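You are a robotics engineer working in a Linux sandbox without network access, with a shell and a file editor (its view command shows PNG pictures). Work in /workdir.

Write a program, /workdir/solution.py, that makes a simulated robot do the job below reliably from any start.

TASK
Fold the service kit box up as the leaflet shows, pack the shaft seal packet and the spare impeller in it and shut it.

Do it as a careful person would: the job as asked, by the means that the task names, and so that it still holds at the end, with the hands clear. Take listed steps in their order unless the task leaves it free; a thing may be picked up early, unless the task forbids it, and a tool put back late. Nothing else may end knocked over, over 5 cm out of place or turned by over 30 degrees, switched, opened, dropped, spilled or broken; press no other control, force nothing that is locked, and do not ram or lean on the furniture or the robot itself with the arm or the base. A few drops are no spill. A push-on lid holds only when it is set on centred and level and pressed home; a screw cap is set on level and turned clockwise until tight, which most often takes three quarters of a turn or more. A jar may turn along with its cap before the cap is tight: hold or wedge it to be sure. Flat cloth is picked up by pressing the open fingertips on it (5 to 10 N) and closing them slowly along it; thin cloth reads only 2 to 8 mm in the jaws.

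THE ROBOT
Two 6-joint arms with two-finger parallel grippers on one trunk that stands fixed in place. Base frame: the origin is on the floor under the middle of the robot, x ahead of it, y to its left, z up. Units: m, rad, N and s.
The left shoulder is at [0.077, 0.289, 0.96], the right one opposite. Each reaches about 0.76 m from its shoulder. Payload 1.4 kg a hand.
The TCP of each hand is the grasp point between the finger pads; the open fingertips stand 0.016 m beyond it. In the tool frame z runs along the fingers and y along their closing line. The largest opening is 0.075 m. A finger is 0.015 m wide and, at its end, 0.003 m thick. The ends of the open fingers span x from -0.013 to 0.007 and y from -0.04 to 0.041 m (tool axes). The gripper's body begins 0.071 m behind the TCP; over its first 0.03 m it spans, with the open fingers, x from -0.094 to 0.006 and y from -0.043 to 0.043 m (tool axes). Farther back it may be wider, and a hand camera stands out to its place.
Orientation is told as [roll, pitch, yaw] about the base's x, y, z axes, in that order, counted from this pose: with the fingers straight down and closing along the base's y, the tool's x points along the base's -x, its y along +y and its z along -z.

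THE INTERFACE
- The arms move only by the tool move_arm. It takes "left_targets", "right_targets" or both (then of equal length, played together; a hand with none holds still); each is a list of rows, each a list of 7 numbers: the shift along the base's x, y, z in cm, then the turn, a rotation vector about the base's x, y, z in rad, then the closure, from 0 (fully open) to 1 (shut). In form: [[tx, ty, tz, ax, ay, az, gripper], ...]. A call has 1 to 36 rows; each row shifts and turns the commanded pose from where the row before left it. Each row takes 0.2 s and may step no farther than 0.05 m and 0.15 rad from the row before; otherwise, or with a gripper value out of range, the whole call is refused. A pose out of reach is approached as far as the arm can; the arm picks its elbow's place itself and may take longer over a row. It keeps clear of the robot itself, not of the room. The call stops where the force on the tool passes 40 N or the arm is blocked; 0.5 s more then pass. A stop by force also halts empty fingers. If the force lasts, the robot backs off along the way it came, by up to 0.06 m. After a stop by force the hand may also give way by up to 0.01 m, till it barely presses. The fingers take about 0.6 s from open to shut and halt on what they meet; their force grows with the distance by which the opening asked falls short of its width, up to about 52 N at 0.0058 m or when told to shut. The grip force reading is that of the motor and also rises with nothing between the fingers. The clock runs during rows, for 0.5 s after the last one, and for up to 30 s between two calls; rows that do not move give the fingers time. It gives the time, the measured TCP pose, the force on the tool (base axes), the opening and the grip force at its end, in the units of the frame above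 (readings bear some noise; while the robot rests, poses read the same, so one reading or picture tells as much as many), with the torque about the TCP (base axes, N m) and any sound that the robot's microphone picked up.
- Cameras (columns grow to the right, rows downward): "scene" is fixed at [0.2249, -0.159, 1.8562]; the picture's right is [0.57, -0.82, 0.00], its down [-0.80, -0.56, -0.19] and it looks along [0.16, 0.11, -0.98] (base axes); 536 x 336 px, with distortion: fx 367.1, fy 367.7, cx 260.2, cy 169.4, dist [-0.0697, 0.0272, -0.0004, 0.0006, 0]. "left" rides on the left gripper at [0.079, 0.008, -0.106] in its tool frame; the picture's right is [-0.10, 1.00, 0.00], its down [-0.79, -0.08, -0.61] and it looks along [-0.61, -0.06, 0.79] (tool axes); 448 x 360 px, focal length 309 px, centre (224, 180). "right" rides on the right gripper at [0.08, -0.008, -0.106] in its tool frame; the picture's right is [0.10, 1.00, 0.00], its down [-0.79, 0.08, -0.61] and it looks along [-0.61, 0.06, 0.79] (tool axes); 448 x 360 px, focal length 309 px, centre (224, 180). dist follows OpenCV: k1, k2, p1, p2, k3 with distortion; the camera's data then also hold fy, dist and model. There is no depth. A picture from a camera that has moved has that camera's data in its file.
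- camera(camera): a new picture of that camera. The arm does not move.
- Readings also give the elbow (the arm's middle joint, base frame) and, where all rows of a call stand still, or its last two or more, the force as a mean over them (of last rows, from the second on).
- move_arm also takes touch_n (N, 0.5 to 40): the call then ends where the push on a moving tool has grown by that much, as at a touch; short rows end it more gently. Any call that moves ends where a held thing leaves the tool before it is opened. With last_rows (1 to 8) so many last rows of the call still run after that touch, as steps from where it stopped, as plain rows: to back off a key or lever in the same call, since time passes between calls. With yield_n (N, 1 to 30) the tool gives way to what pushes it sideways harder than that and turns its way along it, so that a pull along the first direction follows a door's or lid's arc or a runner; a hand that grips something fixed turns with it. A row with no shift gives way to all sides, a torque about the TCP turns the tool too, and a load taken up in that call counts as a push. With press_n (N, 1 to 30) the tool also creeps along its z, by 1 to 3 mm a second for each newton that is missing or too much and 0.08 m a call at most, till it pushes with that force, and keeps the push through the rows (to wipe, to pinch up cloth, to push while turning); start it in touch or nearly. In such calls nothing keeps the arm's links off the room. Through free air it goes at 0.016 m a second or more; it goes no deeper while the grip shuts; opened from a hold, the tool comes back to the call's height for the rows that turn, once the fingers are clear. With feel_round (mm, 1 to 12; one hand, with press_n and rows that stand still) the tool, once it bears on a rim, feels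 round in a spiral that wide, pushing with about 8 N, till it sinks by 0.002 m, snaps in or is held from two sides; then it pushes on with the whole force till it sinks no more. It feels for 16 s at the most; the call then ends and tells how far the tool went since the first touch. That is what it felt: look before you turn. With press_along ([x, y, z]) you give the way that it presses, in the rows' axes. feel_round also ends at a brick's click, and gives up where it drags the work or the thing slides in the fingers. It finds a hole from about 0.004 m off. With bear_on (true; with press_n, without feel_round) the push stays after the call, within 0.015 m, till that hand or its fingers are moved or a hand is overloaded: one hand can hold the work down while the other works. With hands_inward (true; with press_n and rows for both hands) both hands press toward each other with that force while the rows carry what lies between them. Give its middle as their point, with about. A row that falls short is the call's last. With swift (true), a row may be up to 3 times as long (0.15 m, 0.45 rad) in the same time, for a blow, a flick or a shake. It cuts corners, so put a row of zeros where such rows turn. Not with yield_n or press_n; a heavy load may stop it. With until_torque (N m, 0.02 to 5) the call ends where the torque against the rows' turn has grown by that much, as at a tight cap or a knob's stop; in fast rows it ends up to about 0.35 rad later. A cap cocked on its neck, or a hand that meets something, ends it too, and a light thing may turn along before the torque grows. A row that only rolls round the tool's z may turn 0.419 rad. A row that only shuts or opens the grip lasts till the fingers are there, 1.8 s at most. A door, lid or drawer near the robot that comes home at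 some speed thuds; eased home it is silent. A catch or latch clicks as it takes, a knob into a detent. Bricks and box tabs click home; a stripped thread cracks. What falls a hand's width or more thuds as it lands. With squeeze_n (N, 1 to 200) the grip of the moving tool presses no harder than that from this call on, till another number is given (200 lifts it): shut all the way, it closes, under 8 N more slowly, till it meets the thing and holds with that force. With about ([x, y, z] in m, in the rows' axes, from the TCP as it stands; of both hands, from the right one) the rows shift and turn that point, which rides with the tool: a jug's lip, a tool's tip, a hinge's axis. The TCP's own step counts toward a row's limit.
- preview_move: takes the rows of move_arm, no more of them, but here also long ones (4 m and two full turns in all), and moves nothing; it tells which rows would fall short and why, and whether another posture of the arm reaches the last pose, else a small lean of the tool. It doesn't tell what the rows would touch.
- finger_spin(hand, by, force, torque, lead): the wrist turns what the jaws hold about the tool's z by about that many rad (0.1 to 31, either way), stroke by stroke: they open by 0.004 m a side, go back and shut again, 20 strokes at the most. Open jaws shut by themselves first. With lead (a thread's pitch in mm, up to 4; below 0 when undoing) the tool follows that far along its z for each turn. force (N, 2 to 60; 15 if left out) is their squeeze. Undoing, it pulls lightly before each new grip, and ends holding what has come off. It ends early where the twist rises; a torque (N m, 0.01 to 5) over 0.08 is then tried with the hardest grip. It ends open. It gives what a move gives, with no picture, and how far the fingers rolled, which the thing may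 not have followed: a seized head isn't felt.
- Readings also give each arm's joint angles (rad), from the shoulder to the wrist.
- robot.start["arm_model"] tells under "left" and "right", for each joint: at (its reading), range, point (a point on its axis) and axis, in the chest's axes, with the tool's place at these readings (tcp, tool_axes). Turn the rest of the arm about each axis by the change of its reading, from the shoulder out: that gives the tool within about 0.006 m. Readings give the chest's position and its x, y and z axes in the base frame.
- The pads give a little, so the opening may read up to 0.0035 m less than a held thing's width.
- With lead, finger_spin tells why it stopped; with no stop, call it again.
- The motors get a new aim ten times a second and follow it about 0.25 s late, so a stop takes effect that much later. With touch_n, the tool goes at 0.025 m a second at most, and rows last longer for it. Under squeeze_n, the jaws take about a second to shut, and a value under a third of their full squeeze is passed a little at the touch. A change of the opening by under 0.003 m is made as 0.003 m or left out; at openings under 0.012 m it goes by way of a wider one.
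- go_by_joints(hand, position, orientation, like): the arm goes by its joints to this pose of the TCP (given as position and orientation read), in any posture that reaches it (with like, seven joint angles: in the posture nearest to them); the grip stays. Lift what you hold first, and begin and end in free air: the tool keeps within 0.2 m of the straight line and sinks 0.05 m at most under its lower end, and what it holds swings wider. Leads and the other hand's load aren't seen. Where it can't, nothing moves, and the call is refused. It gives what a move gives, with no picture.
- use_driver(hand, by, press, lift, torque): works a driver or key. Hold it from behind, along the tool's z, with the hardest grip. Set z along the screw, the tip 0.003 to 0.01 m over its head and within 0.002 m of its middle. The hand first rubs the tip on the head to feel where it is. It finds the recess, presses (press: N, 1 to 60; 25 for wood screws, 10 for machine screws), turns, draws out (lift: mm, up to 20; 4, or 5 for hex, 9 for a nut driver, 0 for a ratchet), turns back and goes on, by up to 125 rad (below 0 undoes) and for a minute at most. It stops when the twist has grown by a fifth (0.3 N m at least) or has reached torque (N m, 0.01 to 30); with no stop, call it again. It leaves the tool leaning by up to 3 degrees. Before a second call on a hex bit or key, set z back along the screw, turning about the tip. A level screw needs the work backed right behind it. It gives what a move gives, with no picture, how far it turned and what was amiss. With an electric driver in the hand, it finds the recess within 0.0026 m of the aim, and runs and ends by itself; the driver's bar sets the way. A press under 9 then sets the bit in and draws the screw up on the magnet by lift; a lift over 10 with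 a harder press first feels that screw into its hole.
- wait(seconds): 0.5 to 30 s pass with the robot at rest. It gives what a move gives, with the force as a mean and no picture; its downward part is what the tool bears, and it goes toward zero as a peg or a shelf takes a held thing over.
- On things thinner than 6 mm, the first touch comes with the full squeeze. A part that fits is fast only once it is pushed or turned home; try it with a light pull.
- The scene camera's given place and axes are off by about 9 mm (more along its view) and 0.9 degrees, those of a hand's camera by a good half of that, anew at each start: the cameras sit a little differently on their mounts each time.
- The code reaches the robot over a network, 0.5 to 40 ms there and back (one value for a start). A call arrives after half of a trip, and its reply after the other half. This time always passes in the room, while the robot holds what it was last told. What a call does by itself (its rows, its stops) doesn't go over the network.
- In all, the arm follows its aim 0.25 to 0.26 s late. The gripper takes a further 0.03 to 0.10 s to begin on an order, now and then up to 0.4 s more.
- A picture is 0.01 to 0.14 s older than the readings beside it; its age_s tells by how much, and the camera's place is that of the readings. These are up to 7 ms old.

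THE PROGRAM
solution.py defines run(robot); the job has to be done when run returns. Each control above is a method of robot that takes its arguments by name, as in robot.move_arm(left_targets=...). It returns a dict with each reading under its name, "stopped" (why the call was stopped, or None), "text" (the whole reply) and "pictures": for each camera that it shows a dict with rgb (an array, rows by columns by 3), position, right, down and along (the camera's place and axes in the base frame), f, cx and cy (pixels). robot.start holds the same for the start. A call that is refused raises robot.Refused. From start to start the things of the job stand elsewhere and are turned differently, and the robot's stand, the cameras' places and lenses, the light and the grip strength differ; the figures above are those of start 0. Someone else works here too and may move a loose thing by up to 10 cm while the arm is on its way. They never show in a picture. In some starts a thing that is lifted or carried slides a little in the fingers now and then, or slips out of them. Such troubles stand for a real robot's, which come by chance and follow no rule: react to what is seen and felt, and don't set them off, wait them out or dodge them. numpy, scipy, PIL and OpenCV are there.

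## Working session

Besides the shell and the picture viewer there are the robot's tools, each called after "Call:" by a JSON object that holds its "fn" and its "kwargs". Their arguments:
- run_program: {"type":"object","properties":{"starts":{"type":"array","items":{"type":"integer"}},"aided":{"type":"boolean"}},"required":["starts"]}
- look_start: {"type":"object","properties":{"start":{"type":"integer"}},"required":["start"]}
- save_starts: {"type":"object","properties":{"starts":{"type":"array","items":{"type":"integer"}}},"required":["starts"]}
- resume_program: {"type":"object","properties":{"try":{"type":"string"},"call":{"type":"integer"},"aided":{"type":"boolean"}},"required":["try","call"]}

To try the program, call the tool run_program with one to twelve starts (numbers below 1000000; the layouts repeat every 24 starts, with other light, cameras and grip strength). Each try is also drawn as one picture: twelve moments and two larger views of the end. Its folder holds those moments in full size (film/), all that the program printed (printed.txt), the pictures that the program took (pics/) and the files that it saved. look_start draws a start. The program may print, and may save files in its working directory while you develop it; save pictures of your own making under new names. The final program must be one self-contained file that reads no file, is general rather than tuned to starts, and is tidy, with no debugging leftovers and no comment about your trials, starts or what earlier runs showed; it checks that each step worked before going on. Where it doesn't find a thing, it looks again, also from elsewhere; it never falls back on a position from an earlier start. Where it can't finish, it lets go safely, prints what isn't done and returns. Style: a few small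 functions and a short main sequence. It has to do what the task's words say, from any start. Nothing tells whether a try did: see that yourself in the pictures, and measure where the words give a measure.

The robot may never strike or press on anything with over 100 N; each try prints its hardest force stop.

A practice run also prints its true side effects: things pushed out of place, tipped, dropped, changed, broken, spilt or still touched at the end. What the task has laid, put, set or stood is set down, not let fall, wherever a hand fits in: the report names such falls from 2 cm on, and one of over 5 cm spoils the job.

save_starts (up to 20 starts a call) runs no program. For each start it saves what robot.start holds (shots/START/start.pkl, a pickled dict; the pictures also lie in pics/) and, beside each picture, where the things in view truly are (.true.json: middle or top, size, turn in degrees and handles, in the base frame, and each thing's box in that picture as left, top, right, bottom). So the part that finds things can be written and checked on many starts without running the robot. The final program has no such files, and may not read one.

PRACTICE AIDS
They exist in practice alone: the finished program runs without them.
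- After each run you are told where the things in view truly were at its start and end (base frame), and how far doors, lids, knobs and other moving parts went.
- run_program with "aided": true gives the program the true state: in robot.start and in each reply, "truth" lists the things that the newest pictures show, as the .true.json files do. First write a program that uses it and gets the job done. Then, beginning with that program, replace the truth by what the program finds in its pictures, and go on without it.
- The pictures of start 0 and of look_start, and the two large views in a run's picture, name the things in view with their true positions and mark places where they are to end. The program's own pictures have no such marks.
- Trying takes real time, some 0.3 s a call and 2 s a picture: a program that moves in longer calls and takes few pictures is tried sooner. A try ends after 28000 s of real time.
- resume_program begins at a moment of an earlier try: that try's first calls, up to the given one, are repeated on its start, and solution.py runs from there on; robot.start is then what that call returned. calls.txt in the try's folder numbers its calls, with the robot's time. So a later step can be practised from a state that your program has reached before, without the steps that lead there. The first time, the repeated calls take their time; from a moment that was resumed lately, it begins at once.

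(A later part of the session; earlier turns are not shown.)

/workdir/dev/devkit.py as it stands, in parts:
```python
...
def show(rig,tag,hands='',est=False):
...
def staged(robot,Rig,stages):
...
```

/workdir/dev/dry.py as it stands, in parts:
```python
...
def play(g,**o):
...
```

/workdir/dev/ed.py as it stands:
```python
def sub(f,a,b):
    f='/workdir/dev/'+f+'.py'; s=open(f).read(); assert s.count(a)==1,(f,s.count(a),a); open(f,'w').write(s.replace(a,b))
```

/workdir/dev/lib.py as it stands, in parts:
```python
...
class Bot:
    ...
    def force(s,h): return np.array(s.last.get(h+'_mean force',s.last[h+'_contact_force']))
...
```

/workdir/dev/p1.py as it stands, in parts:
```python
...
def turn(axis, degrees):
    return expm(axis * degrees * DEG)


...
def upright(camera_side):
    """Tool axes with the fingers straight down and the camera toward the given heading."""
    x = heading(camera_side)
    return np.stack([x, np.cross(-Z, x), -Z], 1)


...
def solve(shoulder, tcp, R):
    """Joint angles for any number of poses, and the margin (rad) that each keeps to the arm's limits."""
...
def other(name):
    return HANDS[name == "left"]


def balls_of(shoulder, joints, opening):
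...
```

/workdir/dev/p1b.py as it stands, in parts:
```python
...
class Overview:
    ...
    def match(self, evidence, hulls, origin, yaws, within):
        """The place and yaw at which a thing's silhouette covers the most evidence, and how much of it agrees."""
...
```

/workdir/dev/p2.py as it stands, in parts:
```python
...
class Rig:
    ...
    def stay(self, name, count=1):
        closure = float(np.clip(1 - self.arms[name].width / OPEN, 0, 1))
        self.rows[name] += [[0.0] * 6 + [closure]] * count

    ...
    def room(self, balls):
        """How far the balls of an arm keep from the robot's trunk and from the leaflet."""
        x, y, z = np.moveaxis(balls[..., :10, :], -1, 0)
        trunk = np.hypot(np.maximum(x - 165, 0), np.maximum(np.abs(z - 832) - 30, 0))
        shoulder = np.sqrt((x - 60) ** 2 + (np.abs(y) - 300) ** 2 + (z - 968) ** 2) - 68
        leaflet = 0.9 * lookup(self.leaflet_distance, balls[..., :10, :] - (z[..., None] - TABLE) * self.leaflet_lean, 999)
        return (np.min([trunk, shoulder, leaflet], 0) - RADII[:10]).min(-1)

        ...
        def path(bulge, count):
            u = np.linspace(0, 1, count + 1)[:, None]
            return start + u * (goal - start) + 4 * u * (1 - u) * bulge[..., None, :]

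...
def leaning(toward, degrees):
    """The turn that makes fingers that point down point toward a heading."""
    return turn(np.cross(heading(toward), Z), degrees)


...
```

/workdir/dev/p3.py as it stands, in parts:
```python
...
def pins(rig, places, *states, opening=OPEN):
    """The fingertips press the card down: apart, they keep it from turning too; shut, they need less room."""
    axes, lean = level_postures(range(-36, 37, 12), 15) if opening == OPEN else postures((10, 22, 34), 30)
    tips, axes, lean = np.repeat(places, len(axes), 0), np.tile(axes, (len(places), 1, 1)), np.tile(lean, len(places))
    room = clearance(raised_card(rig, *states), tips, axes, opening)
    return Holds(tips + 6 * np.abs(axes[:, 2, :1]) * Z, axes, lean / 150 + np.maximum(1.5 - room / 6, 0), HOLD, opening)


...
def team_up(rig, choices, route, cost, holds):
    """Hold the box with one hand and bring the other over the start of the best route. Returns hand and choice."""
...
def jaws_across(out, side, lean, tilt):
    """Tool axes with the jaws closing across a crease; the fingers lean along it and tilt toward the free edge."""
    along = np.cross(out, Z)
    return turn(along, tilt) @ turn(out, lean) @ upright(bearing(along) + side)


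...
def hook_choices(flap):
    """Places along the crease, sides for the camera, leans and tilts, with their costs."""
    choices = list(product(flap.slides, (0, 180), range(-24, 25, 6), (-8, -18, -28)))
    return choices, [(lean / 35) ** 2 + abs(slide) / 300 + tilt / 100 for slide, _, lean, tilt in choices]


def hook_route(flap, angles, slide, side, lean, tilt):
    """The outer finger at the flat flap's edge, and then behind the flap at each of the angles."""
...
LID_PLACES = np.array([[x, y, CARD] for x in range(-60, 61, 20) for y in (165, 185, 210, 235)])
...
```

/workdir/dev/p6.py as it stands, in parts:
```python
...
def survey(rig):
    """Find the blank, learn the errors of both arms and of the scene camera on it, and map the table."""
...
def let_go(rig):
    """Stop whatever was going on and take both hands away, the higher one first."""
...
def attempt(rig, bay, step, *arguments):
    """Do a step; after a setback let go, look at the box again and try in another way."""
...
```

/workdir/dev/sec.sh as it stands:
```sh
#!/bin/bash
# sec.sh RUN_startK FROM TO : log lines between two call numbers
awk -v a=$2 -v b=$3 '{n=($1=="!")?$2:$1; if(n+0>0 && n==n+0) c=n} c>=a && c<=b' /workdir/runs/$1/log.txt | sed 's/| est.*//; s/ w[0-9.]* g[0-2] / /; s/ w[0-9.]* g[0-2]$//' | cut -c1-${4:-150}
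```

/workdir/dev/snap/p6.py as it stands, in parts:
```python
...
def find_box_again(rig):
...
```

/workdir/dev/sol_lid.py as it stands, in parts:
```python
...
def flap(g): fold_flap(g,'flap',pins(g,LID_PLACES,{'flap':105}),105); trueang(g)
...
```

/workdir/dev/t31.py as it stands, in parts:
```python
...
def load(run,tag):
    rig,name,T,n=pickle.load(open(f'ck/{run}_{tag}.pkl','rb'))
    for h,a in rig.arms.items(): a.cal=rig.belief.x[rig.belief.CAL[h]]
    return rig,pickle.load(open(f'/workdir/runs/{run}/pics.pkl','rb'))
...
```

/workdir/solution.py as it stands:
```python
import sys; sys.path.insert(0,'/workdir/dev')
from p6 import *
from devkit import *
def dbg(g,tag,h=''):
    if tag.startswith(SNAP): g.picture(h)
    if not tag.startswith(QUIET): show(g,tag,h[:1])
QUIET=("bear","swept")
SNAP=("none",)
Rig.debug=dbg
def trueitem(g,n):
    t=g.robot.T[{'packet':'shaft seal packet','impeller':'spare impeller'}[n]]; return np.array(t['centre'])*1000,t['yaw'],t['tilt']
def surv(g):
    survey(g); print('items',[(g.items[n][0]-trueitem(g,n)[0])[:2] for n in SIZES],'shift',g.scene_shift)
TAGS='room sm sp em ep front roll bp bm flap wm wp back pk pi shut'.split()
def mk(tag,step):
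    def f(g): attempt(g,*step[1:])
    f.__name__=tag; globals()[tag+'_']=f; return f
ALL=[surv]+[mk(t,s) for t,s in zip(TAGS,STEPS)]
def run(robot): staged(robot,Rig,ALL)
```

```bash
cd /workdir; cat dev/p1b.py | sed -n 1,151p; cat dev/t31.py
```

```text
from p1 import *


# ---------------------------------------------------------------- the table seen from above

CELL = 4.0
GRID = np.stack([*np.meshgrid(np.arange(0, 1000, CELL), np.arange(-600, 720, CELL), indexing="ij"),
                 np.full((250, 330), TABLE)], -1)


def cells(points):
    """Column and row in the grid."""
    return ((points[..., :2] - GRID[0, 0, :2]) / CELL)[..., ::-1]


def disc(radius):
    return cv2.getStructuringElement(cv2.MORPH_ELLIPSE, (2 * int(radius) + 1,) * 2)


def grown(mask, radius):
    return cv2.dilate(mask.astype(np.uint8), disc(radius)) > 0


def blobs(mask, smallest_radius):
    """The connected parts of a mask, largest first, without what is thin."""
    count, labels, stats, _ = cv2.connectedComponentsWithStats(
        cv2.morphologyEx(mask.astype(np.uint8), cv2.MORPH_OPEN, disc(smallest_radius)))
    return [labels == 1 + i for i in np.argsort(-stats[1:, cv2.CC_STAT_AREA])[:12]]


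def filled(mask):
    """The convex hull of a mask."""
    hull = np.zeros(mask.shape, np.uint8)
    if mask.any():
        cv2.fillConvexPoly(hull, cv2.convexHull(cv2.findNonZero(mask.astype(np.uint8))), 1)
    return hull > 0


def distance_to(mask):
    return CELL * cv2.distanceTransform((~mask).astype(np.uint8), cv2.DIST_L2, 5)


def table_tone(warmth, lightness):
    """Warmth and lightness of the table, which is the coolest large and bright area."""
    bright = lightness > np.percentile(lightness, 90) - 0.6
    counts, edges = np.histogram(warmth[bright], np.arange(-0.6, 1, 0.01))
    counts = gaussian_filter(counts.astype(float), 1.5)
    peaks = (counts >= np.roll(counts, 1)) & (counts >= np.roll(counts, -1)) & (counts > 0.3 * counts.max())
    tone = edges[peaks.argmax()] + 0.005
    return tone, np.median(lightness[bright & (np.abs(warmth - tone) < 0.03)])


SIZES = {"packet": vec(70, 50, 18), "impeller": vec(54, 54, 16)}


def item_hulls(item, origin, yaw):
    """The corners of the packet, or points round the impeller's two rims."""
    if item == "packet":
        rim = np.array([heading(a) for a in (45, 135, 225, 315)]) * SIZES[item] / np.sqrt(2)
    else:
        rim = np.array([heading(a) for a in range(0, 360, 30)]) * SIZES[item] / 2
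    return [vec(*origin[:2], TABLE) + np.r_[rim, rim + SIZES[item] * Z] @ turn(Z, yaw).T]


def silhouette(hulls, eye=1e7 * Z):
    """The grid cells that convex pieces hide from an eye, or else that lie under them."""
    mask = np.zeros(GRID.shape[:2], np.uint8)
    for hull in hulls:
        ray = hull - eye
        spots = cells(eye + ray * (TABLE - eye[2]) / np.minimum(ray[:, 2:], -10))
        cv2.fillConvexPoly(mask, cv2.convexHull(np.round(16 * spots).astype(np.int32)), 1, shift=4)
    return mask > 0


def lookup(image, points, outside=0.0):
    return sample(image, cells(points), outside)


class Overview:
    """A picture laid out on the table's plane, in tones relative to the table's own."""

    def __init__(self, view, height, hidden, bare):
        self.eye = view.position - (height - TABLE) * Z
        uv = view.project(GRID + (height - TABLE) * Z)
        self.seen = (sample(hidden.astype(np.float32), uv, 1) < 0.5) & ((GRID - self.eye) @ view.axes[:, 2] > 30)
        warmth, lightness, self.yellowness = (sample(image, uv) for image in tones(view))
        self.clipped, glare = sample(view.rgb.max(2), uv) > 244, sample(view.rgb[..., 2], uv) > 246
        if bare is None or np.sum(bare & self.seen & ~glare) < 300:
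            bare = (GRID[..., 0] > 300) & (GRID[..., 0] < 750) & (np.abs(GRID[..., 1]) < 400)
        bare = bare & self.seen & ~glare
        tone = table_tone(warmth[bare], lightness[bare]) if bare.any() else (0, 0)
        self.warmth, self.lightness = np.where(glare, 0, warmth - tone[0]), lightness - tone[1]
        pale = np.interp(sample(view.rgb[..., 0], uv), (235, 252), (0.33, 0.2))
        self.card = np.where(self.lightness > -1.6, np.clip((self.warmth - pale) / 0.1, -1, 1), -0.3) * self.seen

    def match(self, evidence, hulls, origin, yaws, within):
        """The place and yaw at which a thing's silhouette covers the most evidence, and how much of it agrees."""
        column, row = np.clip(np.round(cells(origin)), 0, vec(*GRID.shape[1::-1]) - 1).astype(int)
        origin, best = GRID[row, column], (-np.inf,)
        near = np.pad((np.linalg.norm(GRID - origin, axis=2) < within)[1:-1, 1:-1], 1)
        for yaw in yaws:
            shape = silhouette(hulls(origin, yaw), self.eye)
            kernel = 2 * shape.astype(np.float32) - grown(shape, 4)
            rows, columns = np.nonzero(kernel)
            top, left = rows.min(initial=row), columns.min(initial=column)
            kernel = kernel[top:rows.max(initial=row) + 1, left:columns.max(initial=column) + 1]
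            response = cv2.filter2D(evidence.astype(np.float32), -1, kernel, anchor=(int(column - left), int(row - top)),
                                    borderType=cv2.BORDER_CONSTANT)
            i, j = np.unravel_index(np.where(near, response, -np.inf).argmax(), near.shape)
            if response[i, j] > best[0]:
                best = response[i, j], yaw, GRID[i, j] + CELL * vec(peak(*response[i - 1:i + 2, j]), peak(*response[i, j - 1:j + 2]), 0)
        _, yaw, place = best
        shape = silhouette(hulls(place, yaw), self.eye)
        return place, yaw, np.sum(evidence[shape] > 0.3) / max(np.sum(shape & self.seen), 0.4 * shape.sum(), 1)

    def find_box(self, origin, yaws, angles, within):
        return self.match(self.card, lambda place, yaw: box_hulls(place, yaw, angles), origin, yaws, within)

    def find_angle(self, belief, panel):
        """The angle of one crease that best explains where card is seen; near the expected one if in doubt."""
        def evidence(angle):
            angles = np.where(np.array(NAMES) == panel, angle, belief.angles)
            shape = silhouette(box_hulls(vec(*belief.x[:2], TABLE), belief.x[3], angles), self.eye)
            return self.card[shape].sum() - 0.5 * abs(angle - belief.angle(panel))

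        return max(range(-40 * ("ear" in panel), 111, 5), key=evidence)

    def find_item(self, item, origin, allowed, within, on_card=False):
        """The blue packet or the brass impeller."""
        colour = -self.warmth - 0.06 if item == "packet" else self.warmth - 0.05
        if on_card and item == "impeller":
            colour = self.yellowness - np.median(self.yellowness[self.card >= self.card.max()]) - 0.05
        solid = cv2.morphologyEx(np.clip(colour / 0.08, 0, 1) * (self.seen & allowed), cv2.MORPH_CLOSE, disc(2))
        evidence = (1.3 * solid - 0.3) * (self.seen & allowed)
        for reach in (within, 30):
            origin, yaw, agrees = self.match(evidence, lambda place, yaw: item_hulls(item, place, yaw), origin,
                                             range(0, 180 if item == "packet" else 1, 4), reach)
        return origin, yaw, agrees

    def find_table(self, box):
        """The bare part of the table's top that is in view, round the cells that the box hides."""
        bare = self.seen & (self.lightness > -0.6) & (np.abs(self.warmth) < 0.06)
        near = grown(box, 25)
        return max(blobs(bare | box, 3), key=lambda blob: np.sum(blob & bare & near), default=box) & ~grown(box, 3)

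    def find_leaflet(self, box, table):
        cream = self.seen & (self.lightness > -0.6) & (self.warmth > 0.08) & ~grown(box, 5)
        cream &= filled(table | (GRID[..., 0] + GRID[..., 1] / 2 > 700))
        cream = cv2.morphologyEx(cream.astype(np.uint8), cv2.MORPH_OPEN, disc(1)) > 0
        parts, near = blobs(cream | grown(cream, 10) & self.clipped, 2), distance_to(box) < 350
        return filled(max(parts, key=lambda part: np.sum(part & near & filled(table)), default=np.zeros_like(box)))
import pickle,sys
from p6 import *
from devkit import *
def load(run,tag):
    rig,name,T,n=pickle.load(open(f'ck/{run}_{tag}.pkl','rb'))
    for h,a in rig.arms.items(): a.cal=rig.belief.x[rig.belief.CAL[h]]
    return rig,pickle.load(open(f'/workdir/runs/{run}/pics.pkl','rb'))
if __name__=='__main__':
    rig,pics=load('113_start20','sp')
    ims=[]
    sc=[p for p in pics if p['cam']=='scene' and p['n']>211][0]
    view=View(sc['pic'],1000*np.array(sc['pic']['position'])+rig.scene_shift)
    im=sc['pic']['rgb'].copy(); im=cv2.resize(im,None,fx=1.6,fy=1.6)
    c=max(cv2.findContours(rig.table.astype(np.uint8),cv2.RETR_EXTERNAL,cv2.CHAIN_APPROX_NONE)[0],key=len)[:,0]
    for u,v in view.project(GRID[c[:,1],c[:,0]]): cv2.circle(im,(int(u*1.6),int(v*1.6)),1,(255,0,0),-1)
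    cv2.imwrite('out/a.png',im[...,::-1])
    row=[p['pic']['rgb'][::-1,::-1] for p in pics if 211<p['n']<216 and p['cam']=='left'][:2]
    rig,pics=load('113_start8','front')
    row+=[p['pic']['rgb'][::-1,::-1] for p in pics if 253<p['n']<258 and p['cam']=='left'][:2]
    cv2.imwrite('out/b.png',np.vstack([np.hstack(row[:2]),np.hstack(row[2:])])[...,::-1])
```

```bash
cd /workdir; ls dev/ck | grep '^114' | grep surv; python3 - <<'E'
import json,glob
for s in range(24):
    f=glob.glob(f'/workdir/shots/{s}/**/*scene*.true.json',recursive=True)
    if not f: print(s,'none'); continue
    t=json.load(open(f[0])); t=t if isinstance(t,list) else t['things']
    for x in t:
        if x['name']=='leaflet': print(s,x['centre'],x['size'],x.get('yaw'))
E
cat > dev/t37.py <<'E'
from t31 import *
import glob
for f in sorted(glob.glob('ck/114_start*_surv.pkl')):
    run=f[3:-9]; rig,_=load(run,'surv'); o=[]
    for p in [(300,330,930),(270,380,930),(250,420,930),(220,420,950),(200,460,950),(250,380,980)]:
        for lean in (0,):
            j,m=solve(rig.arms['left'].shoulder,vec(*p),leaning(0,lean)@upright(180))
            o.append('%4.0f/%.2f'%(rig.room(balls_of(rig.arms['left'].shoulder,j,OPEN)),m))
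    print(run,*o)
E
cd dev; python3 t37.py
```

```text
114_start0_surv.key
114_start0_surv.pkl
114_start14_surv.key
114_start14_surv.pkl
114_start15_surv.key
114_start15_surv.pkl
114_start18_surv.key
114_start18_surv.pkl
114_start20_surv.key
114_start20_surv.pkl
114_start22_surv.key
114_start22_surv.pkl
114_start3_surv.key
114_start3_surv.pkl
114_start4_surv.key
114_start4_surv.pkl
114_start6_surv.key
114_start6_surv.pkl
114_start7_surv.key
114_start7_surv.pkl
114_start8_surv.key
114_start8_surv.pkl
114_start9_surv.key
114_start9_surv.pkl
1 [0.614, 0.429, 0.873] [0.42, 0.193, 0.265] -37.0
13 [0.483, 0.451, 0.873] [0.42, 0.193, 0.265] -26.0
18 [0.445, 0.536, 0.873] [0.42, 0.193, 0.265] -51.0
114_start0   86/0.42   78/0.42   88/0.42   84/0.33   79/0.33   96/0.21
114_start14   86/0.42   78/0.42   88/0.42   84/0.33   79/0.33   96/0.22
114_start15   86/0.42   78/0.42   88/0.42   84/0.33   79/0.33   96/0.21
114_start18   86/0.42   78/0.42   88/0.42   84/0.33   79/0.33   96/0.22
114_start20   86/0.42   78/0.42   88/0.42   84/0.33   79/0.33   96/0.22
114_start22   86/0.42   78/0.42   88/0.42   84/0.33   79/0.33   96/0.22
114_start3   86/0.42   78/0.42   88/0.42   84/0.33   79/0.33   96/0.22
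114_start4   86/0.42   78/0.42   88/0.42   84/0.33   79/0.33   96/0.22
114_start6   86/0.42   78/0.42   88/0.42   84/0.33   79/0.33   96/0.22
114_start7   86/0.42   78/0.42   88/0.42   84/0.33   79/0.33   96/0.22
114_start8   86/0.42   78/0.42   88/0.42   84/0.33   79/0.33   96/0.21
114_start9   86/0.42   78/0.42   88/0.42   84/0.33   79/0.33   96/0.22
```

```bash
cd /workdir/dev; python3 - <<'E'
import glob,pickle,re,json,sys
from p6 import *
out={}
for f in glob.glob('/workdir/shots/*/**/*.true.json',recursive=True):
    s=int(f.split('/')[3])%24
    t=json.load(open(f)); t=t if isinstance(t,list) else t['things']
    for x in t:
        if x['name']=='leaflet': out[s]=(x['centre'],x['yaw'])
for f in glob.glob('ck/11[34]_start*_*.pkl'):
    s=int(re.search(r'start(\d+)',f).group(1))%24
    if s in out: continue
    try: T=pickle.load(open(f,'rb'))[2]
    except Exception as e: continue
    if 'leaflet' in T: out[s]=(T['leaflet']['centre'],T['leaflet']['yaw'])
for s in sorted(out):
    c,y=out[s]; c=1000*np.array(c); o=[]
    for p in [(300,330),(270,380),(250,420),(220,420)]:
        d=(vec(*p,0)-c)@turn(Z,y); o.append((int(d[0]),int(d[1])))
    print(s,c,y,o)
E
```

```text
0 [608. 331. 873.] -62.0 [(-143, -272), (-201, -275), (-246, -274), (-260, -300)]
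1 [614. 429. 873.] -37.0 [(-191, -268), (-245, -246), (-285, -226), (-309, -244)]
3 [589. 451. 873.] -30.0 [(-189, -249), (-240, -220), (-278, -196), (-304, -211)]
4 [651. 378. 873.] -28.0 [(-287, -207), (-337, -177), (-373, -151), (-400, -165)]
5 [541. 438. 873.] -33.0 [(-143, -221), (-195, -196), (-234, -173), (-259, -189)]
6 [708. 473. 873.] -52.0 [(-138, -409), (-196, -402), (-240, -393), (-258, -417)]
7 [789. 272. 873.] -93.0 [(-32, -491), (-80, -523), (-119, -546), (-118, -575)]
8 [593. 562. 873.] -32.0 [(-125, -352), (-177, -325), (-215, -302), (-241, -318)]
9 [555. 391. 873.] -41.0 [(-152, -213), (-207, -195), (-249, -178), (-271, -197)]
11 [592. 266. 873.] -40.0 [(-264, -138), (-319, -119), (-360, -101), (-383, -121)]
13 [483. 451. 873.] -26.0 [(-111, -188), (-160, -157), (-195, -130), (-222, -143)]
14 [621. 452. 873.] -39.0 [(-172, -296), (-227, -276), (-268, -258), (-291, -277)]
15 [851. 114. 873.] -104.0 [(-76, -586), (-117, -628), (-151, -657), (-144, -686)]
18 [445. 536. 873.] -51.0 [(68, -242), (11, -234), (-32, -224), (-51, -247)]
20 [844. 155. 873.] -82.0 [(-249, -514), (-302, -537), (-345, -551), (-349, -581)]
21 [771. 264. 873.] -49.0 [(-358, -312), (-416, -302), (-459, -290), (-479, -313)]
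22 [555. 493. 873.] -32.0 [(-129, -273), (-181, -246), (-219, -223), (-245, -239)]
23 [770. 184. 873.] -81.0 [(-217, -441), (-271, -463), (-314, -476), (-319, -506)]
```

```bash
cd /workdir/dev; python3 - <<'E'
from ed import sub
sub('p3','READY = {"left": vec(300, 330, 930)','READY = {"left": vec(245, 420, 930)')
sub('p6','''    holds = pins(rig, LID_PLACES, {"flap": 105})''','''    holds = pins(rig, LID_PLACES, {"flap": 135})''')
sub('p6','''np.maximum(190 - foremost, 0) / 40), 105, 40)''','''np.maximum(190 - foremost, 0) / 40), 135, 60)''')
E
cd ..; for s in 0 20 15 7; do python3 dev/dry.py 114_start${s}_bm flap wm wp back 2>&1 | tail -22; done
```

```text
left [ 1.2  0.7 21.9] (0, 180, 6, -28) hold [-40.  165.    6.5] [ 4.2  4.2 -8.1] [-5.7 -5.7 -5.9]
== flap 0.9 53
bring wing- [415.1  66.3  26.3] [484.5  -0.1  39.1]
slide left 1.47 [-86.5  48.   26.5] [ 32.8 -90.2   0. ] 13
right [ 1.1  0.9 22.2] (0, 0, -6, -28) hold [ 60.  235.    4.2] [-1.5  1.5 -9.8] [-6.9  6.9  2.1]
  GAP 7
== wm 1.7 98
left [ 1.1  0.8 23.1] (-18, 180, 6, -28) hold [-30. 197.   3.] [ 1.7  0.  -9.8] [ -0. -10.  -0.]
  GAP 3
== wp 0.9 83
bring back [484.6  -0.1  39.1] [410.4  39.8  12.7]
slide left 1.45 [-86.5  48.   26.5] [-32.4  77.8   0. ] -26
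left [ 0.5  0.4 43.7] (0, 180, -24) hold [-86.5 -28.8  26.5] [ 0.   6.4 -7.7] [-0.  -7.7 -6.4]
left 0.95 (0, 180, 0, -27)
peer right 0.95 [195.   0.]
== back 1.0 92
left [ 1.2  0.7 21.9] (0, 180, 6, -28) hold [-40.  165.    6.5] [ 4.2  4.2 -8.1] [-5.7 -5.7 -5.9]
== flap 0.9 52
bring wing- [498.6 -37.   22.3] [559.6 -49.9  29. ]
slide right 1.35 [-86.5   9.6  26.5] [ 51.5 -35.    0. ] 7
right [ 0.9  0.8 21.5] (-18, 0, -12, -28) hold [ 60. 210.   3.] [  0.   0. -10.] [-8.7  5.   0. ]
  GAP 15
  GAP -1
== wm 1.8 99
bring wing+ [559.6 -50.   29. ] [459.4 -13.6  17. ]
slide right 1.35 [-86.5   9.6  26.5] [-69.9  80.4   0. ] -12
left [ 0.8  0.7 26.1] (0, 0, -18, -28) hold [-30. 215.   3.] [ 2.8  4.8 -8.3] [-8.7  5.  -0. ]
== wp 1.0 102
bring back [459.4 -13.6  17. ] [436.4  45.6  10. ]
slide left 1.44 [-86.5   9.6  26.5] [-4.5 63.4  0. ] -7
left [ 0.5  0.1 52.2] (0, 180, -24) hold [-86.5 -28.8  26.5] [ 0.   6.4 -7.7] [-0.  -7.7 -6.4]
left 0.96 (0, 180, 0, -27)
peer left 0.96 [165.   0.]
== back 0.9 91
bring wing- [481.8  50.4  27. ] [547.1 -51.7  30. ]
slide right 1.35 [-86.5   9.6  26.5] [  11.8 -120.6    0. ] 3
right [ 1.   1.  20.3] (-18, 0, -6, -28) hold [ 60. 210.   3.] [  0.   0. -10.] [-8.7  5.   0. ]
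  GAP 13
  GAP -9
  GAP 12
  GAP 11
  GAP 12
  GAP 12
  GAP 13
== wm 1.7 100
bring wing+ [547.1 -51.6  30. ] [485.8   0.   39. ]
slide right 1.36 [-86.5  -9.6  26.5] [-27.3  75.3   0. ] 9
left [ 1.1  0.8 23.1] (-18, 180, 6, -28) hold [-30. 197.   3.] [ 1.7  0.  -9.8] [ -0. -10.  -0.]
  GAP 8
== wp 1.0 98
bring back [485.9   0.1  39. ] [420.3  40.   10. ]
slide left 1.44 [-86.5  48.   26.5] [-25.9  72.3   0. ] -29
left [ 0.5  0.1 35.9] (0, 180, -24) hold [-86.5  -9.6  26.5] [ 0.   6.4 -7.7] [-0.  -7.7 -6.4]
left 0.95 (0, 180, 0, -27)
peer left 0.95 [165.   0.]
== back 0.9 91
left [ 1.2  0.7 21.9] (0, 180, 6, -28) hold [-40.  165.    6.5] [ 4.2  4.2 -8.1] [-5.7 -5.7 -5.9]
== flap 0.8 52
bring wing- [479.8  45.4  26.4] [559.8 -18.   32.7]
slide right 1.35 [-86.5   9.6  26.5] [ 43.4 -92.4   0. ] 6
right [ 1.   1.  20.1] (-18, 0, -6, -28) hold [ 60. 210.   3.] [  0.   0. -10.] [-8.7  5.   0. ]
  GAP 4
== wm 1.6 100
bring wing+ [559.8 -17.9  32.7] [487.4  -1.6  38.9]
slide right 1.36 [-86.5  -9.6  26.5] [-52.1  52.9   0. ] 6
left [ 1.1  0.8 23. ] (-18, 180, 6, -28) hold [-30. 197.   3.] [ 1.7  0.  -9.8] [ -0. -10.  -0.]
  GAP 6
== wp 1.0 97
bring back [487.5  -1.5  38.9] [420.3  40.   10. ]
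slide left 1.44 [-86.5  48.   26.5] [-26.3  74.5   0. ] -29
left [ 0.5  0.1 35.8] (0, 180, -24) hold [-86.5  -9.6  26.5] [ 0.   6.4 -7.7] [-0.  -7.7 -6.4]
left 0.95 (0, 180, 0, -27)
peer left 0.95 [165.   0.]
== back 0.9 91
```

```bash
cd /workdir; for s in 0 3 4 6 7 8 9 14 15 20 22; do echo "#### $s"; awk '/== flap/{f=1;next} /== wp/{f=0} f' runs/114_start$s/log.txt | grep  'held\|measure\|SETB\|^left\|^right\| hold ' | sed 's/| est.*//' | cut -c1-130 | head -24; done
```

```text
#### 0
403 hold l:-85,48,25 P-0,-0,-1 w2.3 g28
right [ 1.1  0.9 26.3] (0, 0, 0, -28) hold [ 60.  235.    4.2] [-1.8  1.  -9.8] [-8.5  4.9  2.1]
411 hold l:63,233,1 P-0,-0,-18 w75.0 g0 box[490 -11 742] 38 t0 fl=41
431 SETBACK a flap could not be lifted l:59,232,1 P-0,0,-19 w75.0 g0
measure wing- 0.0 0.72 0
right [ 1.1  1.  24.2] (0, 0, -6, -28) hold [ 40.  235.    4.2] [-1.8  1.  -9.8] [-8.5  4.9  2.1]
443 hold l:41,234,1 P0,-0,-18 w75.0 g0 fl=37
476 held r:-53,216,28 P4,-0,-0 w26.7 g1 w-=139
479 held r:-55,213,16 P-1,-1,-1 w26.2 g0 w-=154
measure wing- 90.0 0.93 90
left [ 1.2  0.8 23.4] (0, 180, 6, -28) hold [-30. 215.   3.] [ 1.7  0.  -9.8] [ -0. -10.  -0.]
487 hold r:-36,217,2 P1,-1,-20 w0.0 g10
508 held l:55,214,25 P-2,0,-1 w26.0 g1 w+=141
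511 held l:48,215,9 P-1,-0,-1 w25.8 g0 w+=172
measure wing+ 95.0 0.89 95
#### 3
369 hold l:-85,50,24 P-0,-0,1 w2.5 g28
right [ 1.1  0.9 24.7] (0, 0, 0, -28) hold [ 60.  235.    4.2] [-1.8  1.  -9.8] [-8.5  4.9  2.1]
377 hold l:62,234,2 P-0,0,-18 w74.1 g0 box[497   6 742] 39 t0 fl=43
398 held r:-47,218,32 P4,1,-2 w25.7 g0 w-=141
401 held r:-47,215,14 P-0,-1,-2 w25.7 g0 w-=164
measure wing- 90.0 0.99 90
left [ 1.2  0.8 23.8] (0, 180, 6, -28) hold [-30. 215.   3.] [ 1.7  0.  -9.8] [ -0. -10.  -0.]
409 hold r:-31,218,-1 P1,0,-19 w0.0 g0
430 held l:54,214,24 P-2,0,-0 w25.1 g0 w+=144
433 held l:48,215,10 P-0,-1,-1 w24.8 g0 w+=170
measure wing+ 90.0 0.93 90
#### 4
356 hold l:-86,48,25 P0,-0,-2 w2.3 g24
right [ 1.1  0.9 31. ] (0, 0, -6, -28) hold [ 60.  235.    4.2] [-1.8  1.  -9.8] [-8.5  4.9  2.1]
364 hold l:62,233,2 P-1,-0,-18 w74.8 g0 fl=42
384 SETBACK a flap could not be lifted l:60,231,2 P-0,0,-19 w74.8 g0
measure wing- 0.0 0.77 1
right [ 1.1  1.  24. ] (0, 0, -6, -28) hold [ 40.  235.    4.2] [-1.8  1.  -9.8] [-8.5  4.9  2.1]
396 hold l:42,234,3 P-1,-0,-18 w75.1 g0
416 SETBACK a flap could not be lifted l:39,232,2 P-0,0,-18 w74.8 g0
measure wing- 0.0 0.79 1
right [ 1.2  0.9 31.2] (0, 0, -6, -28) hold [ 60.  235.    4.2] [-1.8  1.  -9.8] [-8.5  4.9  2.1]
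428 hold l:61,233,2 P-0,-0,-18 w75.1 g0
448 SETBACK a flap could not be lifted l:58,230,2 P0,0,-18 w75.1 g0
measure wing- 0.0 0.81 0
right [ 1.5  1.  24.6] (0, 0, 0, -28) hold [ 60.  235.    4.2] [-1.8  1.  -9.8] [-8.5  4.9  2.1]
459 hold l:62,234,2 P-1,-0,-18 w74.8 g0
479 SETBACK a flap could not be lifted l:60,232,3 P-0,0,-18 w74.8 g0
measure wing- 0.0 0.87 2
right [ 1.4  1.2 35.4] (-18, 0, 0, -28) hold [ 60.  235.    4.2] [-1.8  1.  -9.8] [-8.5  4.9  2.1]
491 hold l:62,233,3 P-1,-0,-18 w74.8 g0 box[488  -3 742] 38 t0 fl=38
521 held r:-55,197,25 P4,1,-1 w25.8 g1 w-=141
524 held r:-53,196,14 P-0,-1,-2 w25.5 g0 w-=160
measure wing- 85.0 0.95 85
left [ 1.2  0.8 24.3] (0, 180, 6, -28) hold [-30. 215.   3.] [ 1.7  0.  -9.8] [ -0. -10.  -0.]
532 hold r:-34,213,0 P0,0,-16 w0.0 g0
#### 6
416 hold l:-87,50,24 P-0,0,0 w2.4 g28
right [ 1.1  0.9 30.2] (0, 0, -6, -28) hold [ 60.  235.    4.2] [-1.8  1.  -9.8] [-8.5  4.9  2.1]
424 hold l:64,235,1 P-1,-0,-19 w74.8 g0 box[501   3 742] 37 t0 fl=48
445 held r:-58,214,24 P4,1,-2 w26.1 g1 w-=139
448 held r:-55,214,13 P-0,-1,-2 w25.7 g0 w-=160
measure wing- 90.0 0.84 90
left [ 1.2  0.7 27.3] (0, 180, 0, -28) hold [-10. 215.   3.] [ 3.7  0.  -9.3] [ -0. -10.  -0.]
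456 hold r:-14,217,-1 P1,-0,-17 w0.0 g0
477 held l:56,214,25 P-3,0,-1 w25.1 g1 w+=141
480 held l:49,214,10 P-1,0,-2 w24.9 g0 w+=169
measure wing+ 90.0 0.86 90
#### 7
413 hold r:-88,7,23 P-0,0,1 w2.4 g25
right [ 1.   1.  19.8] (-18, 0, -6, -28) hold [ 60. 210.   3.] [  0.   0. -10.] [-8.7  5.   0. ]
421 hold l:59,212,-0 P-0,0,-17 w74.8 g0 box[555 -15 742] 33 t0
445 held r:-58,197,24 P3,1,-2 w27.8 g1 w-=140
448 held r:-56,193,11 P-1,-1,-2 w27.3 g0 w-=164
measure wing- 90.0 0.94 90
460 hold r:-89,-10,23 P-0,-0,1 w2.4 g25
left [ 1.2  0.8 23.9] (0, 180, 6, -28) hold [-30. 215.   3.] [ 1.7  0.  -9.8] [ -0. -10.  -0.]
468 hold r:-34,217,-2 P0,0,-19 w0.0 g3
489 held l:56,215,25 P-2,-1,-2 w25.0 g0 w+=140
492 held l:49,215,9 P-1,-0,-2 w24.9 g0 w+=172
measure wing+ 90.0 0.88 89
#### 8
387 hold l:-87,50,26 P0,-0,-1 w2.4 g24
right [ 1.1  0.9 27.8] (0, 0, -6, -28) hold [ 60.  235.    4.2] [-1.8  1.  -9.8] [-8.5  4.9  2.1]
395 hold l:62,235,2 P-1,0,-18 w74.9 g0 box[514  21 742] 37 t0 fl=50
416 held r:-48,218,31 P3,-0,-0 w25.7 g1 w-=142
419 held r:-49,212,10 P-1,-1,-1 w25.4 g0 w-=168
measure wing- 90.0 0.86 89
left [ 1.2  0.7 27.3] (0, 180, 0, -28) hold [-10. 215.   3.] [ 3.7  0.  -9.3] [ -0. -10.  -0.]
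427 SETBACK a move fell short l:17,378,190 P0,-0,-2 w74.9 g0
measure wing+ 0.0 0.86 -1
left [ 1.   0.7 22.4] (0, 180, -18, -28) hold [-10.  197.    4.1] [ 3.2  1.9 -9.3] [-0.3  9.8  1.9]
436 hold r:-16,200,-2 P1,-0,-12 w0.0 g45
440 SETBACK a move fell short l:124,214,2 P0,-0,-1 w74.9 g0
441 SETBACK a move fell short l:87,214,7 P0,-0,-1 w74.9 g0
442 SETBACK a move fell short l:87,214,8 P0,-0,-1 w74.9 g0
443 SETBACK a move fell short l:87,214,9 P0,-0,-1 w74.9 g0 w+=2
#### 9
365 hold l:-85,49,24 P-0,-0,-1 w2.5 g29
right [ 1.1  0.9 26.1] (0, 0, 0, -28) hold [ 60.  235.    4.2] [-1.8  1.  -9.8] [-8.5  4.9  2.1]
373 hold l:64,233,1 P-1,-0,-18 w75.0 g0 box[484 -10 742] 38 t0 fl=45
397 held r:-58,215,24 P3,-0,-2 w25.5 g1 w-=138
400 held r:-56,215,14 P-0,-1,-2 w25.2 g0 w-=155
measure wing- 90.0 0.94 90
left [ 1.2  0.8 24.1] (0, 180, 6, -28) hold [-30. 215.   3.] [ 1.7  0.  -9.8] [ -0. -10.  -0.]
408 hold r:-34,219,2 P1,-1,-20 w0.0 g0
429 held l:55,215,25 P-2,-1,-2 w27.4 g1 w+=142
432 held l:49,216,13 P-1,-0,-3 w27.4 g0 w+=165
measure wing+ 90.0 0.8 90
436 SETBACK a move fell short l:64,374,192 P1,-1,-4 w75.0 g0 w+=96
437 SETBACK a move fell short l:64,374,192 P1,-1,-4 w75.0 g0
438 SETBACK a move fell short l:64,374,192 P1,-1,-4 w75.0 g0
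439 SETBACK a move fell short l:64,374,192 P1,-1,-3 w75.0 g0
440 SETBACK a move fell short l:64,374,192 P1,-1,-3 w75.0 g0
#### 14
342 hold l:-87,50,23 P-0,-0,1 w2.2 g29
right [ 1.1  0.9 30.7] (0, 0, -6, -28) hold [ 60.  235.    4.2] [-1.8  1.  -9.8] [-8.5  4.9  2.1]
350 hold l:62,234,2 P-1,1,-18 w74.9 g0 box[484   9 742] 38 t0 fl=43
374 held r:-58,214,24 P4,1,-2 w25.9 g1 w-=139
377 held r:-58,211,13 P-1,-2,-1 w25.6 g0 w-=158
measure wing- 85.0 0.91 82
381 SETBACK the wing- does not stay folded l:52,375,189 P0,-0,-2 w74.9 g0 w-=92
measure wing- 100.0 0.85 103
left [ 1.2  0.2 24. ] (0, 180, 6, -28) hold [-30. 215.   3.] [ 1.7  0.  -9.8] [ -0. -10.  -0.]
389 hold r:-36,215,-1 P1,-0,-18 w0.0 g0
410 held l:56,215,25 P-3,-1,-2 w27.4 g1 w+=140
413 held l:49,214,10 P-1,-0,-2 w27.4 g0 w+=170
measure wing+ 90.0 0.88 89
417 SETBACK a move fell short l:53,374,190 P0,0,-3 w74.9 g0 w+=97
418 SETBACK a move fell short l:53,374,190 P0,0,-3 w74.9 g0
419 SETBACK a move fell short l:53,374,190 P0,0,-3 w74.9 g0
420 SETBACK a move fell short l:53,374,190 P0,0,-3 w74.9 g0
421 SETBACK a move fell short l:53,374,190 P0,0,-3 w74.9 g0
#### 15
391 hold r:-87,8,21 P-1,0,1 w2.5 g29
right [ 1.   1.  20.4] (-18, 0, -6, -28) hold [ 60. 210.   3.] [  0.   0. -10.] [-8.7  5.   0. ]
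399 hold l:59,211,-1 P1,0,-18 w74.5 g0
420 held r:-52,198,22 P-3,-2,3 w25.6 g0
447 held r:-63,189,-2 P8,1,-18 w25.6 g0
measure wing- 25.0 0.77 21
451 SETBACK the wing- does not stay folded l:-15,450,190 P1,0,-3 w74.9 g0
measure wing- 15.0 0.76 9
right [ 1.1  0.7 26.6] (-18, 0, 0, -28) hold [ 60.  235.    6.5] [-1.5 -5.7 -8.1] [ 2.1  7.8 -5.9]
458 hold l:56,238,2 P1,-0,-19 w74.9 g0
479 held r:-51,198,21 P-3,-2,4 w26.3 g0 box[553 -46 742] 30 t0 w-=51
506 held r:-62,191,-1 P7,1,-17 w25.9 g0
measure wing- 50.0 0.95 39
510 SETBACK the wing- does not stay folded l:-23,450,189 P1,0,-3 w74.9 g0 w-=41
measure wing- 45.0 0.92 45
right [ 1.1  0.8 24.4] (-18, 0, 6, -28) hold [ 60.  235.    6.5] [-0.  -5.9 -8.1] [ 0.   8.1 -5.9]
517 hold l:55,239,2 P1,-1,-19 w74.5 g0
535 held r:-61,197,21 P1,-1,3 w25.6 g2 w-=137
538 held r:-57,198,6 P-2,-1,-1 w24.8 g0 w-=172
measure wing- 90.0 0.99 90
550 hold r:-91,-7,15 P-2,-1,3 w2.5 g29
left [ 1.2  0.8 24. ] (0, 180, 6, -28) hold [-30. 215.   3.] [ 1.7  0.  -9.8] [ -0. -10.  -0.]
558 hold r:-35,220,-0 P2,-1,-24 w0.0 g10
579 held l:55,214,25 P-1,1,-2 w27.4 g1 w+=142
#### 20
384 hold r:-85,11,24 P0,-0,-2 w2.5 g28
right [ 0.9  1.  21.7] (-18, 0, -12, -28) hold [ 60. 235.   3.] [  0.   0. -10.] [-8.7  5.   0. ]
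392 hold l:61,234,-1 P0,0,-20 w74.9 g0
413 held r:-63,196,21 P6,0,-0 w25.2 g3 w-=130
416 held r:-58,197,8 P1,-1,-3 w24.8 g0 w-=166
measure wing- 90.0 0.91 90
428 hold r:-86,11,23 P0,-0,-2 w2.5 g28
left [ 1.   0.7 21.7] (0, 0, -12, -28) hold [-30. 215.   3.] [ 2.8  4.8 -8.3] [-8.7  5.  -0. ]
436 hold r:-33,217,-1 P1,-0,-13 w0.0 g7
457 held l:55,214,26 P-4,0,-2 w25.9 g1 w+=140
460 held l:49,216,12 P-1,1,-4 w25.9 g0 w+=164
measure wing+ 90.0 0.87 86
#### 22
360 hold l:-87,49,24 P0,0,-0 w2.3 g26
right [ 1.1  0.9 30.8] (0, 0, -6, -28) hold [ 60.  235.    4.2] [-1.8  1.  -9.8] [-8.5  4.9  2.1]
368 hold l:61,234,2 P-1,1,-18 w75.0 g0 box[480   5 742] 38 t0 fl=50
392 held r:-58,214,24 P3,1,-1 w25.5 g1 w-=138
395 held r:-54,213,14 P-0,-1,-2 w25.1 g0 w-=157
measure wing- 90.0 0.83 89
left [ 1.2  0.8 24.3] (0, 180, 6, -28) hold [-30. 215.   3.] [ 1.7  0.  -9.8] [ -0. -10.  -0.]
403 hold r:-34,212,1 P-0,0,-17 w0.0 g0
424 held l:54,215,24 P-2,-1,-1 w26.9 g1 w+=142
427 held l:50,215,16 P-1,-0,-2 w26.9 g0 w+=156
measure wing+ 90.0 0.85 89
```

```bash
cd /workdir; dev/sec.sh 114_start4 360 385; dev/sec.sh 114_start4 488 508;  dev/sec.sh 114_start0 411 464; dev/sec.sh 114_start15 395 420; dev/sec.sh 114_start15 455 480
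```

```text
364 hold l:62,233,2 P-1,-0,-18 fl=42
look right 0.89
367 at edge r:-124,211,1 P6,1,-4
369 lifted r:-46,210,42 P0,0,-0
370 at edge r:-124,212,0 P6,0,-3
372 lifted r:-47,211,39 P1,-0,0
373 at edge r:-124,210,1 P6,1,-2
375 lifted r:-42,210,49 P0,0,-1
376 at edge r:-124,212,1 P6,1,-3
378 lifted r:-47,212,40 P0,-0,1
379 at edge r:-124,212,0 P6,1,-4
381 lifted r:-47,213,37 P0,-0,1
382 at edge r:-124,210,1 P6,1,-3
384 lifted r:-44,210,52 P0,-0,0
384 SETBACK a flap could not be lifted l:60,231,2 P-0,0,-19
again [484.6  -4.7 740. ] 36.74721401983609 0.92
peer right 0.86 [270.   0.]
measure wing- 0.0 0.77 1
right [ 1.1  1.  24. ] (0, 0, -6, -28) hold [ 40.  235.    4.2] [-1.8  1.  -9.8] [-8.5  4.9  2.1]
look left 0.74
491 hold l:62,233,3 P-1,-0,-18 box[488  -3 742] 38 t0 fl=38
look right 0.83
494 at edge r:-125,192,0 P6,1,-4
496 lifted r:-42,192,45 P0,0,-1
497 at edge r:-125,194,0 P6,1,-5
499 lifted r:-44,196,38 P0,-0,1 fl=37
500 at edge r:-125,192,1 P6,1,-5
502 lifted r:-44,193,46 P0,-0,1
503 at edge r:-125,194,0 P6,1,-5
505 lifted r:-117,193,23 P9,-0,-0 w-=30
506 released r:-138,196,2 P0,0,-1 w-=12
411 hold l:63,233,1 P-0,-0,-18 box[490 -11 742] 38 t0 fl=41
look right 0.93
414 at edge r:-124,212,1 P6,1,-4
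416 lifted r:-43,211,41 P0,0,1
417 at edge r:-124,213,1 P6,0,-4
419 lifted r:-46,215,37 P1,-0,0
420 at edge r:-124,212,1 P6,0,-4
422 lifted r:-47,213,43 P0,-0,1
423 at edge r:-124,215,1 P6,0,-5
425 lifted r:-46,214,37 P1,0,0
426 at edge r:-124,215,1 P6,0,-4
428 lifted r:-44,216,37 P1,0,-1
429 at edge r:-124,212,2 P6,0,-4
431 lifted r:-46,211,48 P1,0,0
431 SETBACK a flap could not be lifted l:59,232,1 P-0,0,-19
again [489.7  -3.4 740. ] 38.91558200725602 0.91
peer right 0.86 [270.   0.]
measure wing- 0.0 0.72 0
right [ 1.1  1.  24.2] (0, 0, -6, -28) hold [ 40.  235.    4.2] [-1.8  1.  -9.8] [-8.5  4.9  2.1]
look left 0.72
443 hold l:41,234,1 P0,-0,-18 fl=37
look right 0.92
446 at edge r:-124,213,2 P6,0,-5
448 lifted r:-49,212,40 P1,0,-0
449 at edge r:-124,213,2 P5,0,-3
451 lifted r:-53,213,38 P1,-0,-1
452 at edge r:-124,211,2 P5,0,-3
454 lifted r:-45,208,50 P1,0,-1
455 at edge r:-123,214,2 P5,-0,-2
457 lifted r:-50,213,38 P1,0,-0
458 at edge r:-123,213,1 P6,0,-4
460 lifted r:-117,212,23 P8,-1,0 w-=28
461 released r:-140,214,3 P0,0,-0 w-=10
399 hold l:59,211,-1 P1,0,-18
look right 0.96
402 at edge r:-125,194,-1 P6,1,-4
404 lifted r:-122,193,11 P7,-2,3 w-=14
405 released r:-141,199,-0 P-1,-0,-0 w-=0
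420 held r:-52,198,22 P-3,-2,3
458 hold l:56,238,2 P1,-0,-19
look right 0.94
461 at edge r:-136,196,-2 P6,-0,-3
463 lifted r:-121,195,13 P6,-2,4 w-=17
464 released r:-148,196,-1 P0,-0,1 w-=3
479 held r:-51,198,21 P-3,-2,4 box[553 -46 742] 30 t0 w-=51
```

```bash
cd /workdir; cat > dev/t38.py <<'E'
import re,glob,sys,collections
# statistics of lift_edge tries by step
S=collections.defaultdict(list)
for f in sorted(glob.glob(f'/workdir/runs/{sys.argv[1]}_start*/log.txt')):
    seq=[];
    for l in open(f):
        m=re.match(r'\d+ (at edge|lifted|released|SETBACK a flap|== (\w+))',l)
        if not m: continue
        if m.group(2):
            if seq: S[m.group(2)].append(f.split('start')[1].split('/')[0]+':'+''.join(seq))
            seq=[]
        elif m.group(1)=='at edge': seq.append('.')
        elif m.group(1)=='released': seq.append('+')
        elif m.group(1).startswith('SET'): seq.append('|')
for k,v in S.items(): print(k,*v)
E
python3 dev/t38.py 114; python3 dev/t38.py 113
```

```text
sm 0:..+ 14:.+ 15:.+ 20:.+ 22:.+ 3:.+ 4:..+ 6:.+ 7:..+ 8:.+ 9:.+
sp 0:.+.+ 14:.+ 15:.+ 20:.+ 22:.+ 3:.+ 4:.+ 6:.+ 7:.+ 8:.+ 9:.+
front 0:.+ 14:..+ 15:.+ 20:.+ 22:..+ 3:..+ 4:..+ 6:.+ 7:..+ 8:..+ 9:.+
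flap 0:..+ 14:..+ 15:.+ 20:.+ 22:.+ 3:.+ 4:......+ 6:.+ 7:..+ 8:..+ 9:.+
wm 0:......|.....+ 14:..+ 15:.+.++ 20:.+ 22:..+ 3:.+ 4:......|......|......|......|....+ 6:.+ 7:..+ 8:.+ 9:..+
wp 0:.+ 15:.+ 20:.+ 22:.+ 3:.+ 4:..+ 6:.+ 7:.+
sm 11:.+ 18:.+ 20:.+.+ 21:..+ 23:.+ 4:.+ 77:.+ 8:.+
sp 11:.+ 18:......+ 20:.+ 21:.+ 23:.+ 4:.+ 77:.+ 8:.+
front 11:...+ 18:.+ 21:...+ 23:.+ 4:...+ 77:.+ 8:.+
flap 23:.+ 4:..+ 77:.+
wm 23:.+ 4:......|....+ 77:.+
wp 23:.+ 4:.+ 77:.+
```

```bash
cd /workdir; cp solution.py dev/sol_full.py; cat > solution.py <<'E'
import sys; sys.path.insert(0,'/workdir/dev')
from p6 import *
from devkit import *
def dbg(g,tag,h=''):
    if tag.startswith(('SETB','hold')): show(g,tag,h[:1])
Rig.debug=dbg
def probe(rig,name,flap,choice,panel,tilt=-7,lean=0,twist=0,down=4,keep=2,press=8.3,step=1.5,top=12,bend=1.0):
    holder,out=other(name),flap.out
    slide,side,l0,_=choice
    st,=hook_route(flap,(),slide,side,l0+lean,-7); edge=st.place
    axes=turn(Z,twist)@jaws_across(out,side,l0+lean,tilt)
    rig.arms[name].point=st.point
    held=rig.arms[holder].force@rig.axes
    rig.to(name,edge+12*out+16*Z,axes,speed=100); rig.stay(name)
    rig.to(name,edge+9*out,speed=25); rig.to(name,force=-down*Z)
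    rig.to(name,edge,force=-down*Z-min(press,6)*out,speed=15)
    rig.to(holder,force=held+2*out); rig.stay(name,2); rig.play()
    at=rig.at(name)[0]; crease=at*[1,1,0]+edge[2]*Z-flap.length*out
    rig.to(name,force=-keep*Z-press*out); rig.to(holder,force=held+(press-4.5)*out)
    for a in np.arange(0,top+.1,step):
        T=turn(np.cross(out,Z),a)
        rig.to(name,crease+flap.length*T@out,force=T@(bend*flap.bend*min(0.08+a/16.5,1)*Z-press*out))
    rig.stay(name,4); rig.play()
    up=rig.at(name)[0]; ang=rig.robot.ang(panel)
    rig.to(name,force=0*Z); rig.to(holder,force=held); rig.to(name,crease+(flap.length+12)*out+30*Z); rig.play()
    return ang,at,up,rig.robot.ang(panel)
V=[{},dict(tilt=3),dict(tilt=-15),dict(tilt=-23),dict(lean=14),dict(lean=-14),dict(down=8,keep=5),dict(press=5),dict(twist=18),dict(twist=-18),
   dict(step=4),{},dict(tilt=-15,down=8,keep=5),dict(tilt=-15,press=5),dict(bend=0.3),dict(tilt=-15,lean=14),dict(tilt=-15,lean=-14),dict(tilt=10),dict(down=2,keep=0),{}]
def exp(g):
    panel='wing-'; flap=FLAPS[panel]
    choices,cost=hook_choices(flap)
    name,choice=team_up(g,choices,lambda *c:hook_route(flap,(60,100,152),*c),cost,pins(g,LID_PLACES,{panel:138}))
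    for k,v in enumerate(V):
        try:
            ang,at,up,rest=probe(g,name,flap,choice,panel,**v)
            print('V',k,v,'ang',round(ang),'rest',round(rest),at,up)
        except Stuck as e:
            print('V',k,v,'stuck',e); let_go(g); find_box_again(g)
            name,choice=team_up(g,choices,lambda *c:hook_route(flap,(60,100,152),*c),cost,pins(g,LID_PLACES,{panel:138}))
    let_go(g)
def surv(g): survey(g)
def go(g):
    attempt(g,None,make_room); attempt(g,'wing-',exp)
def run(robot): staged(robot,Rig,[surv,go])
E
```

```text
(no output)
```

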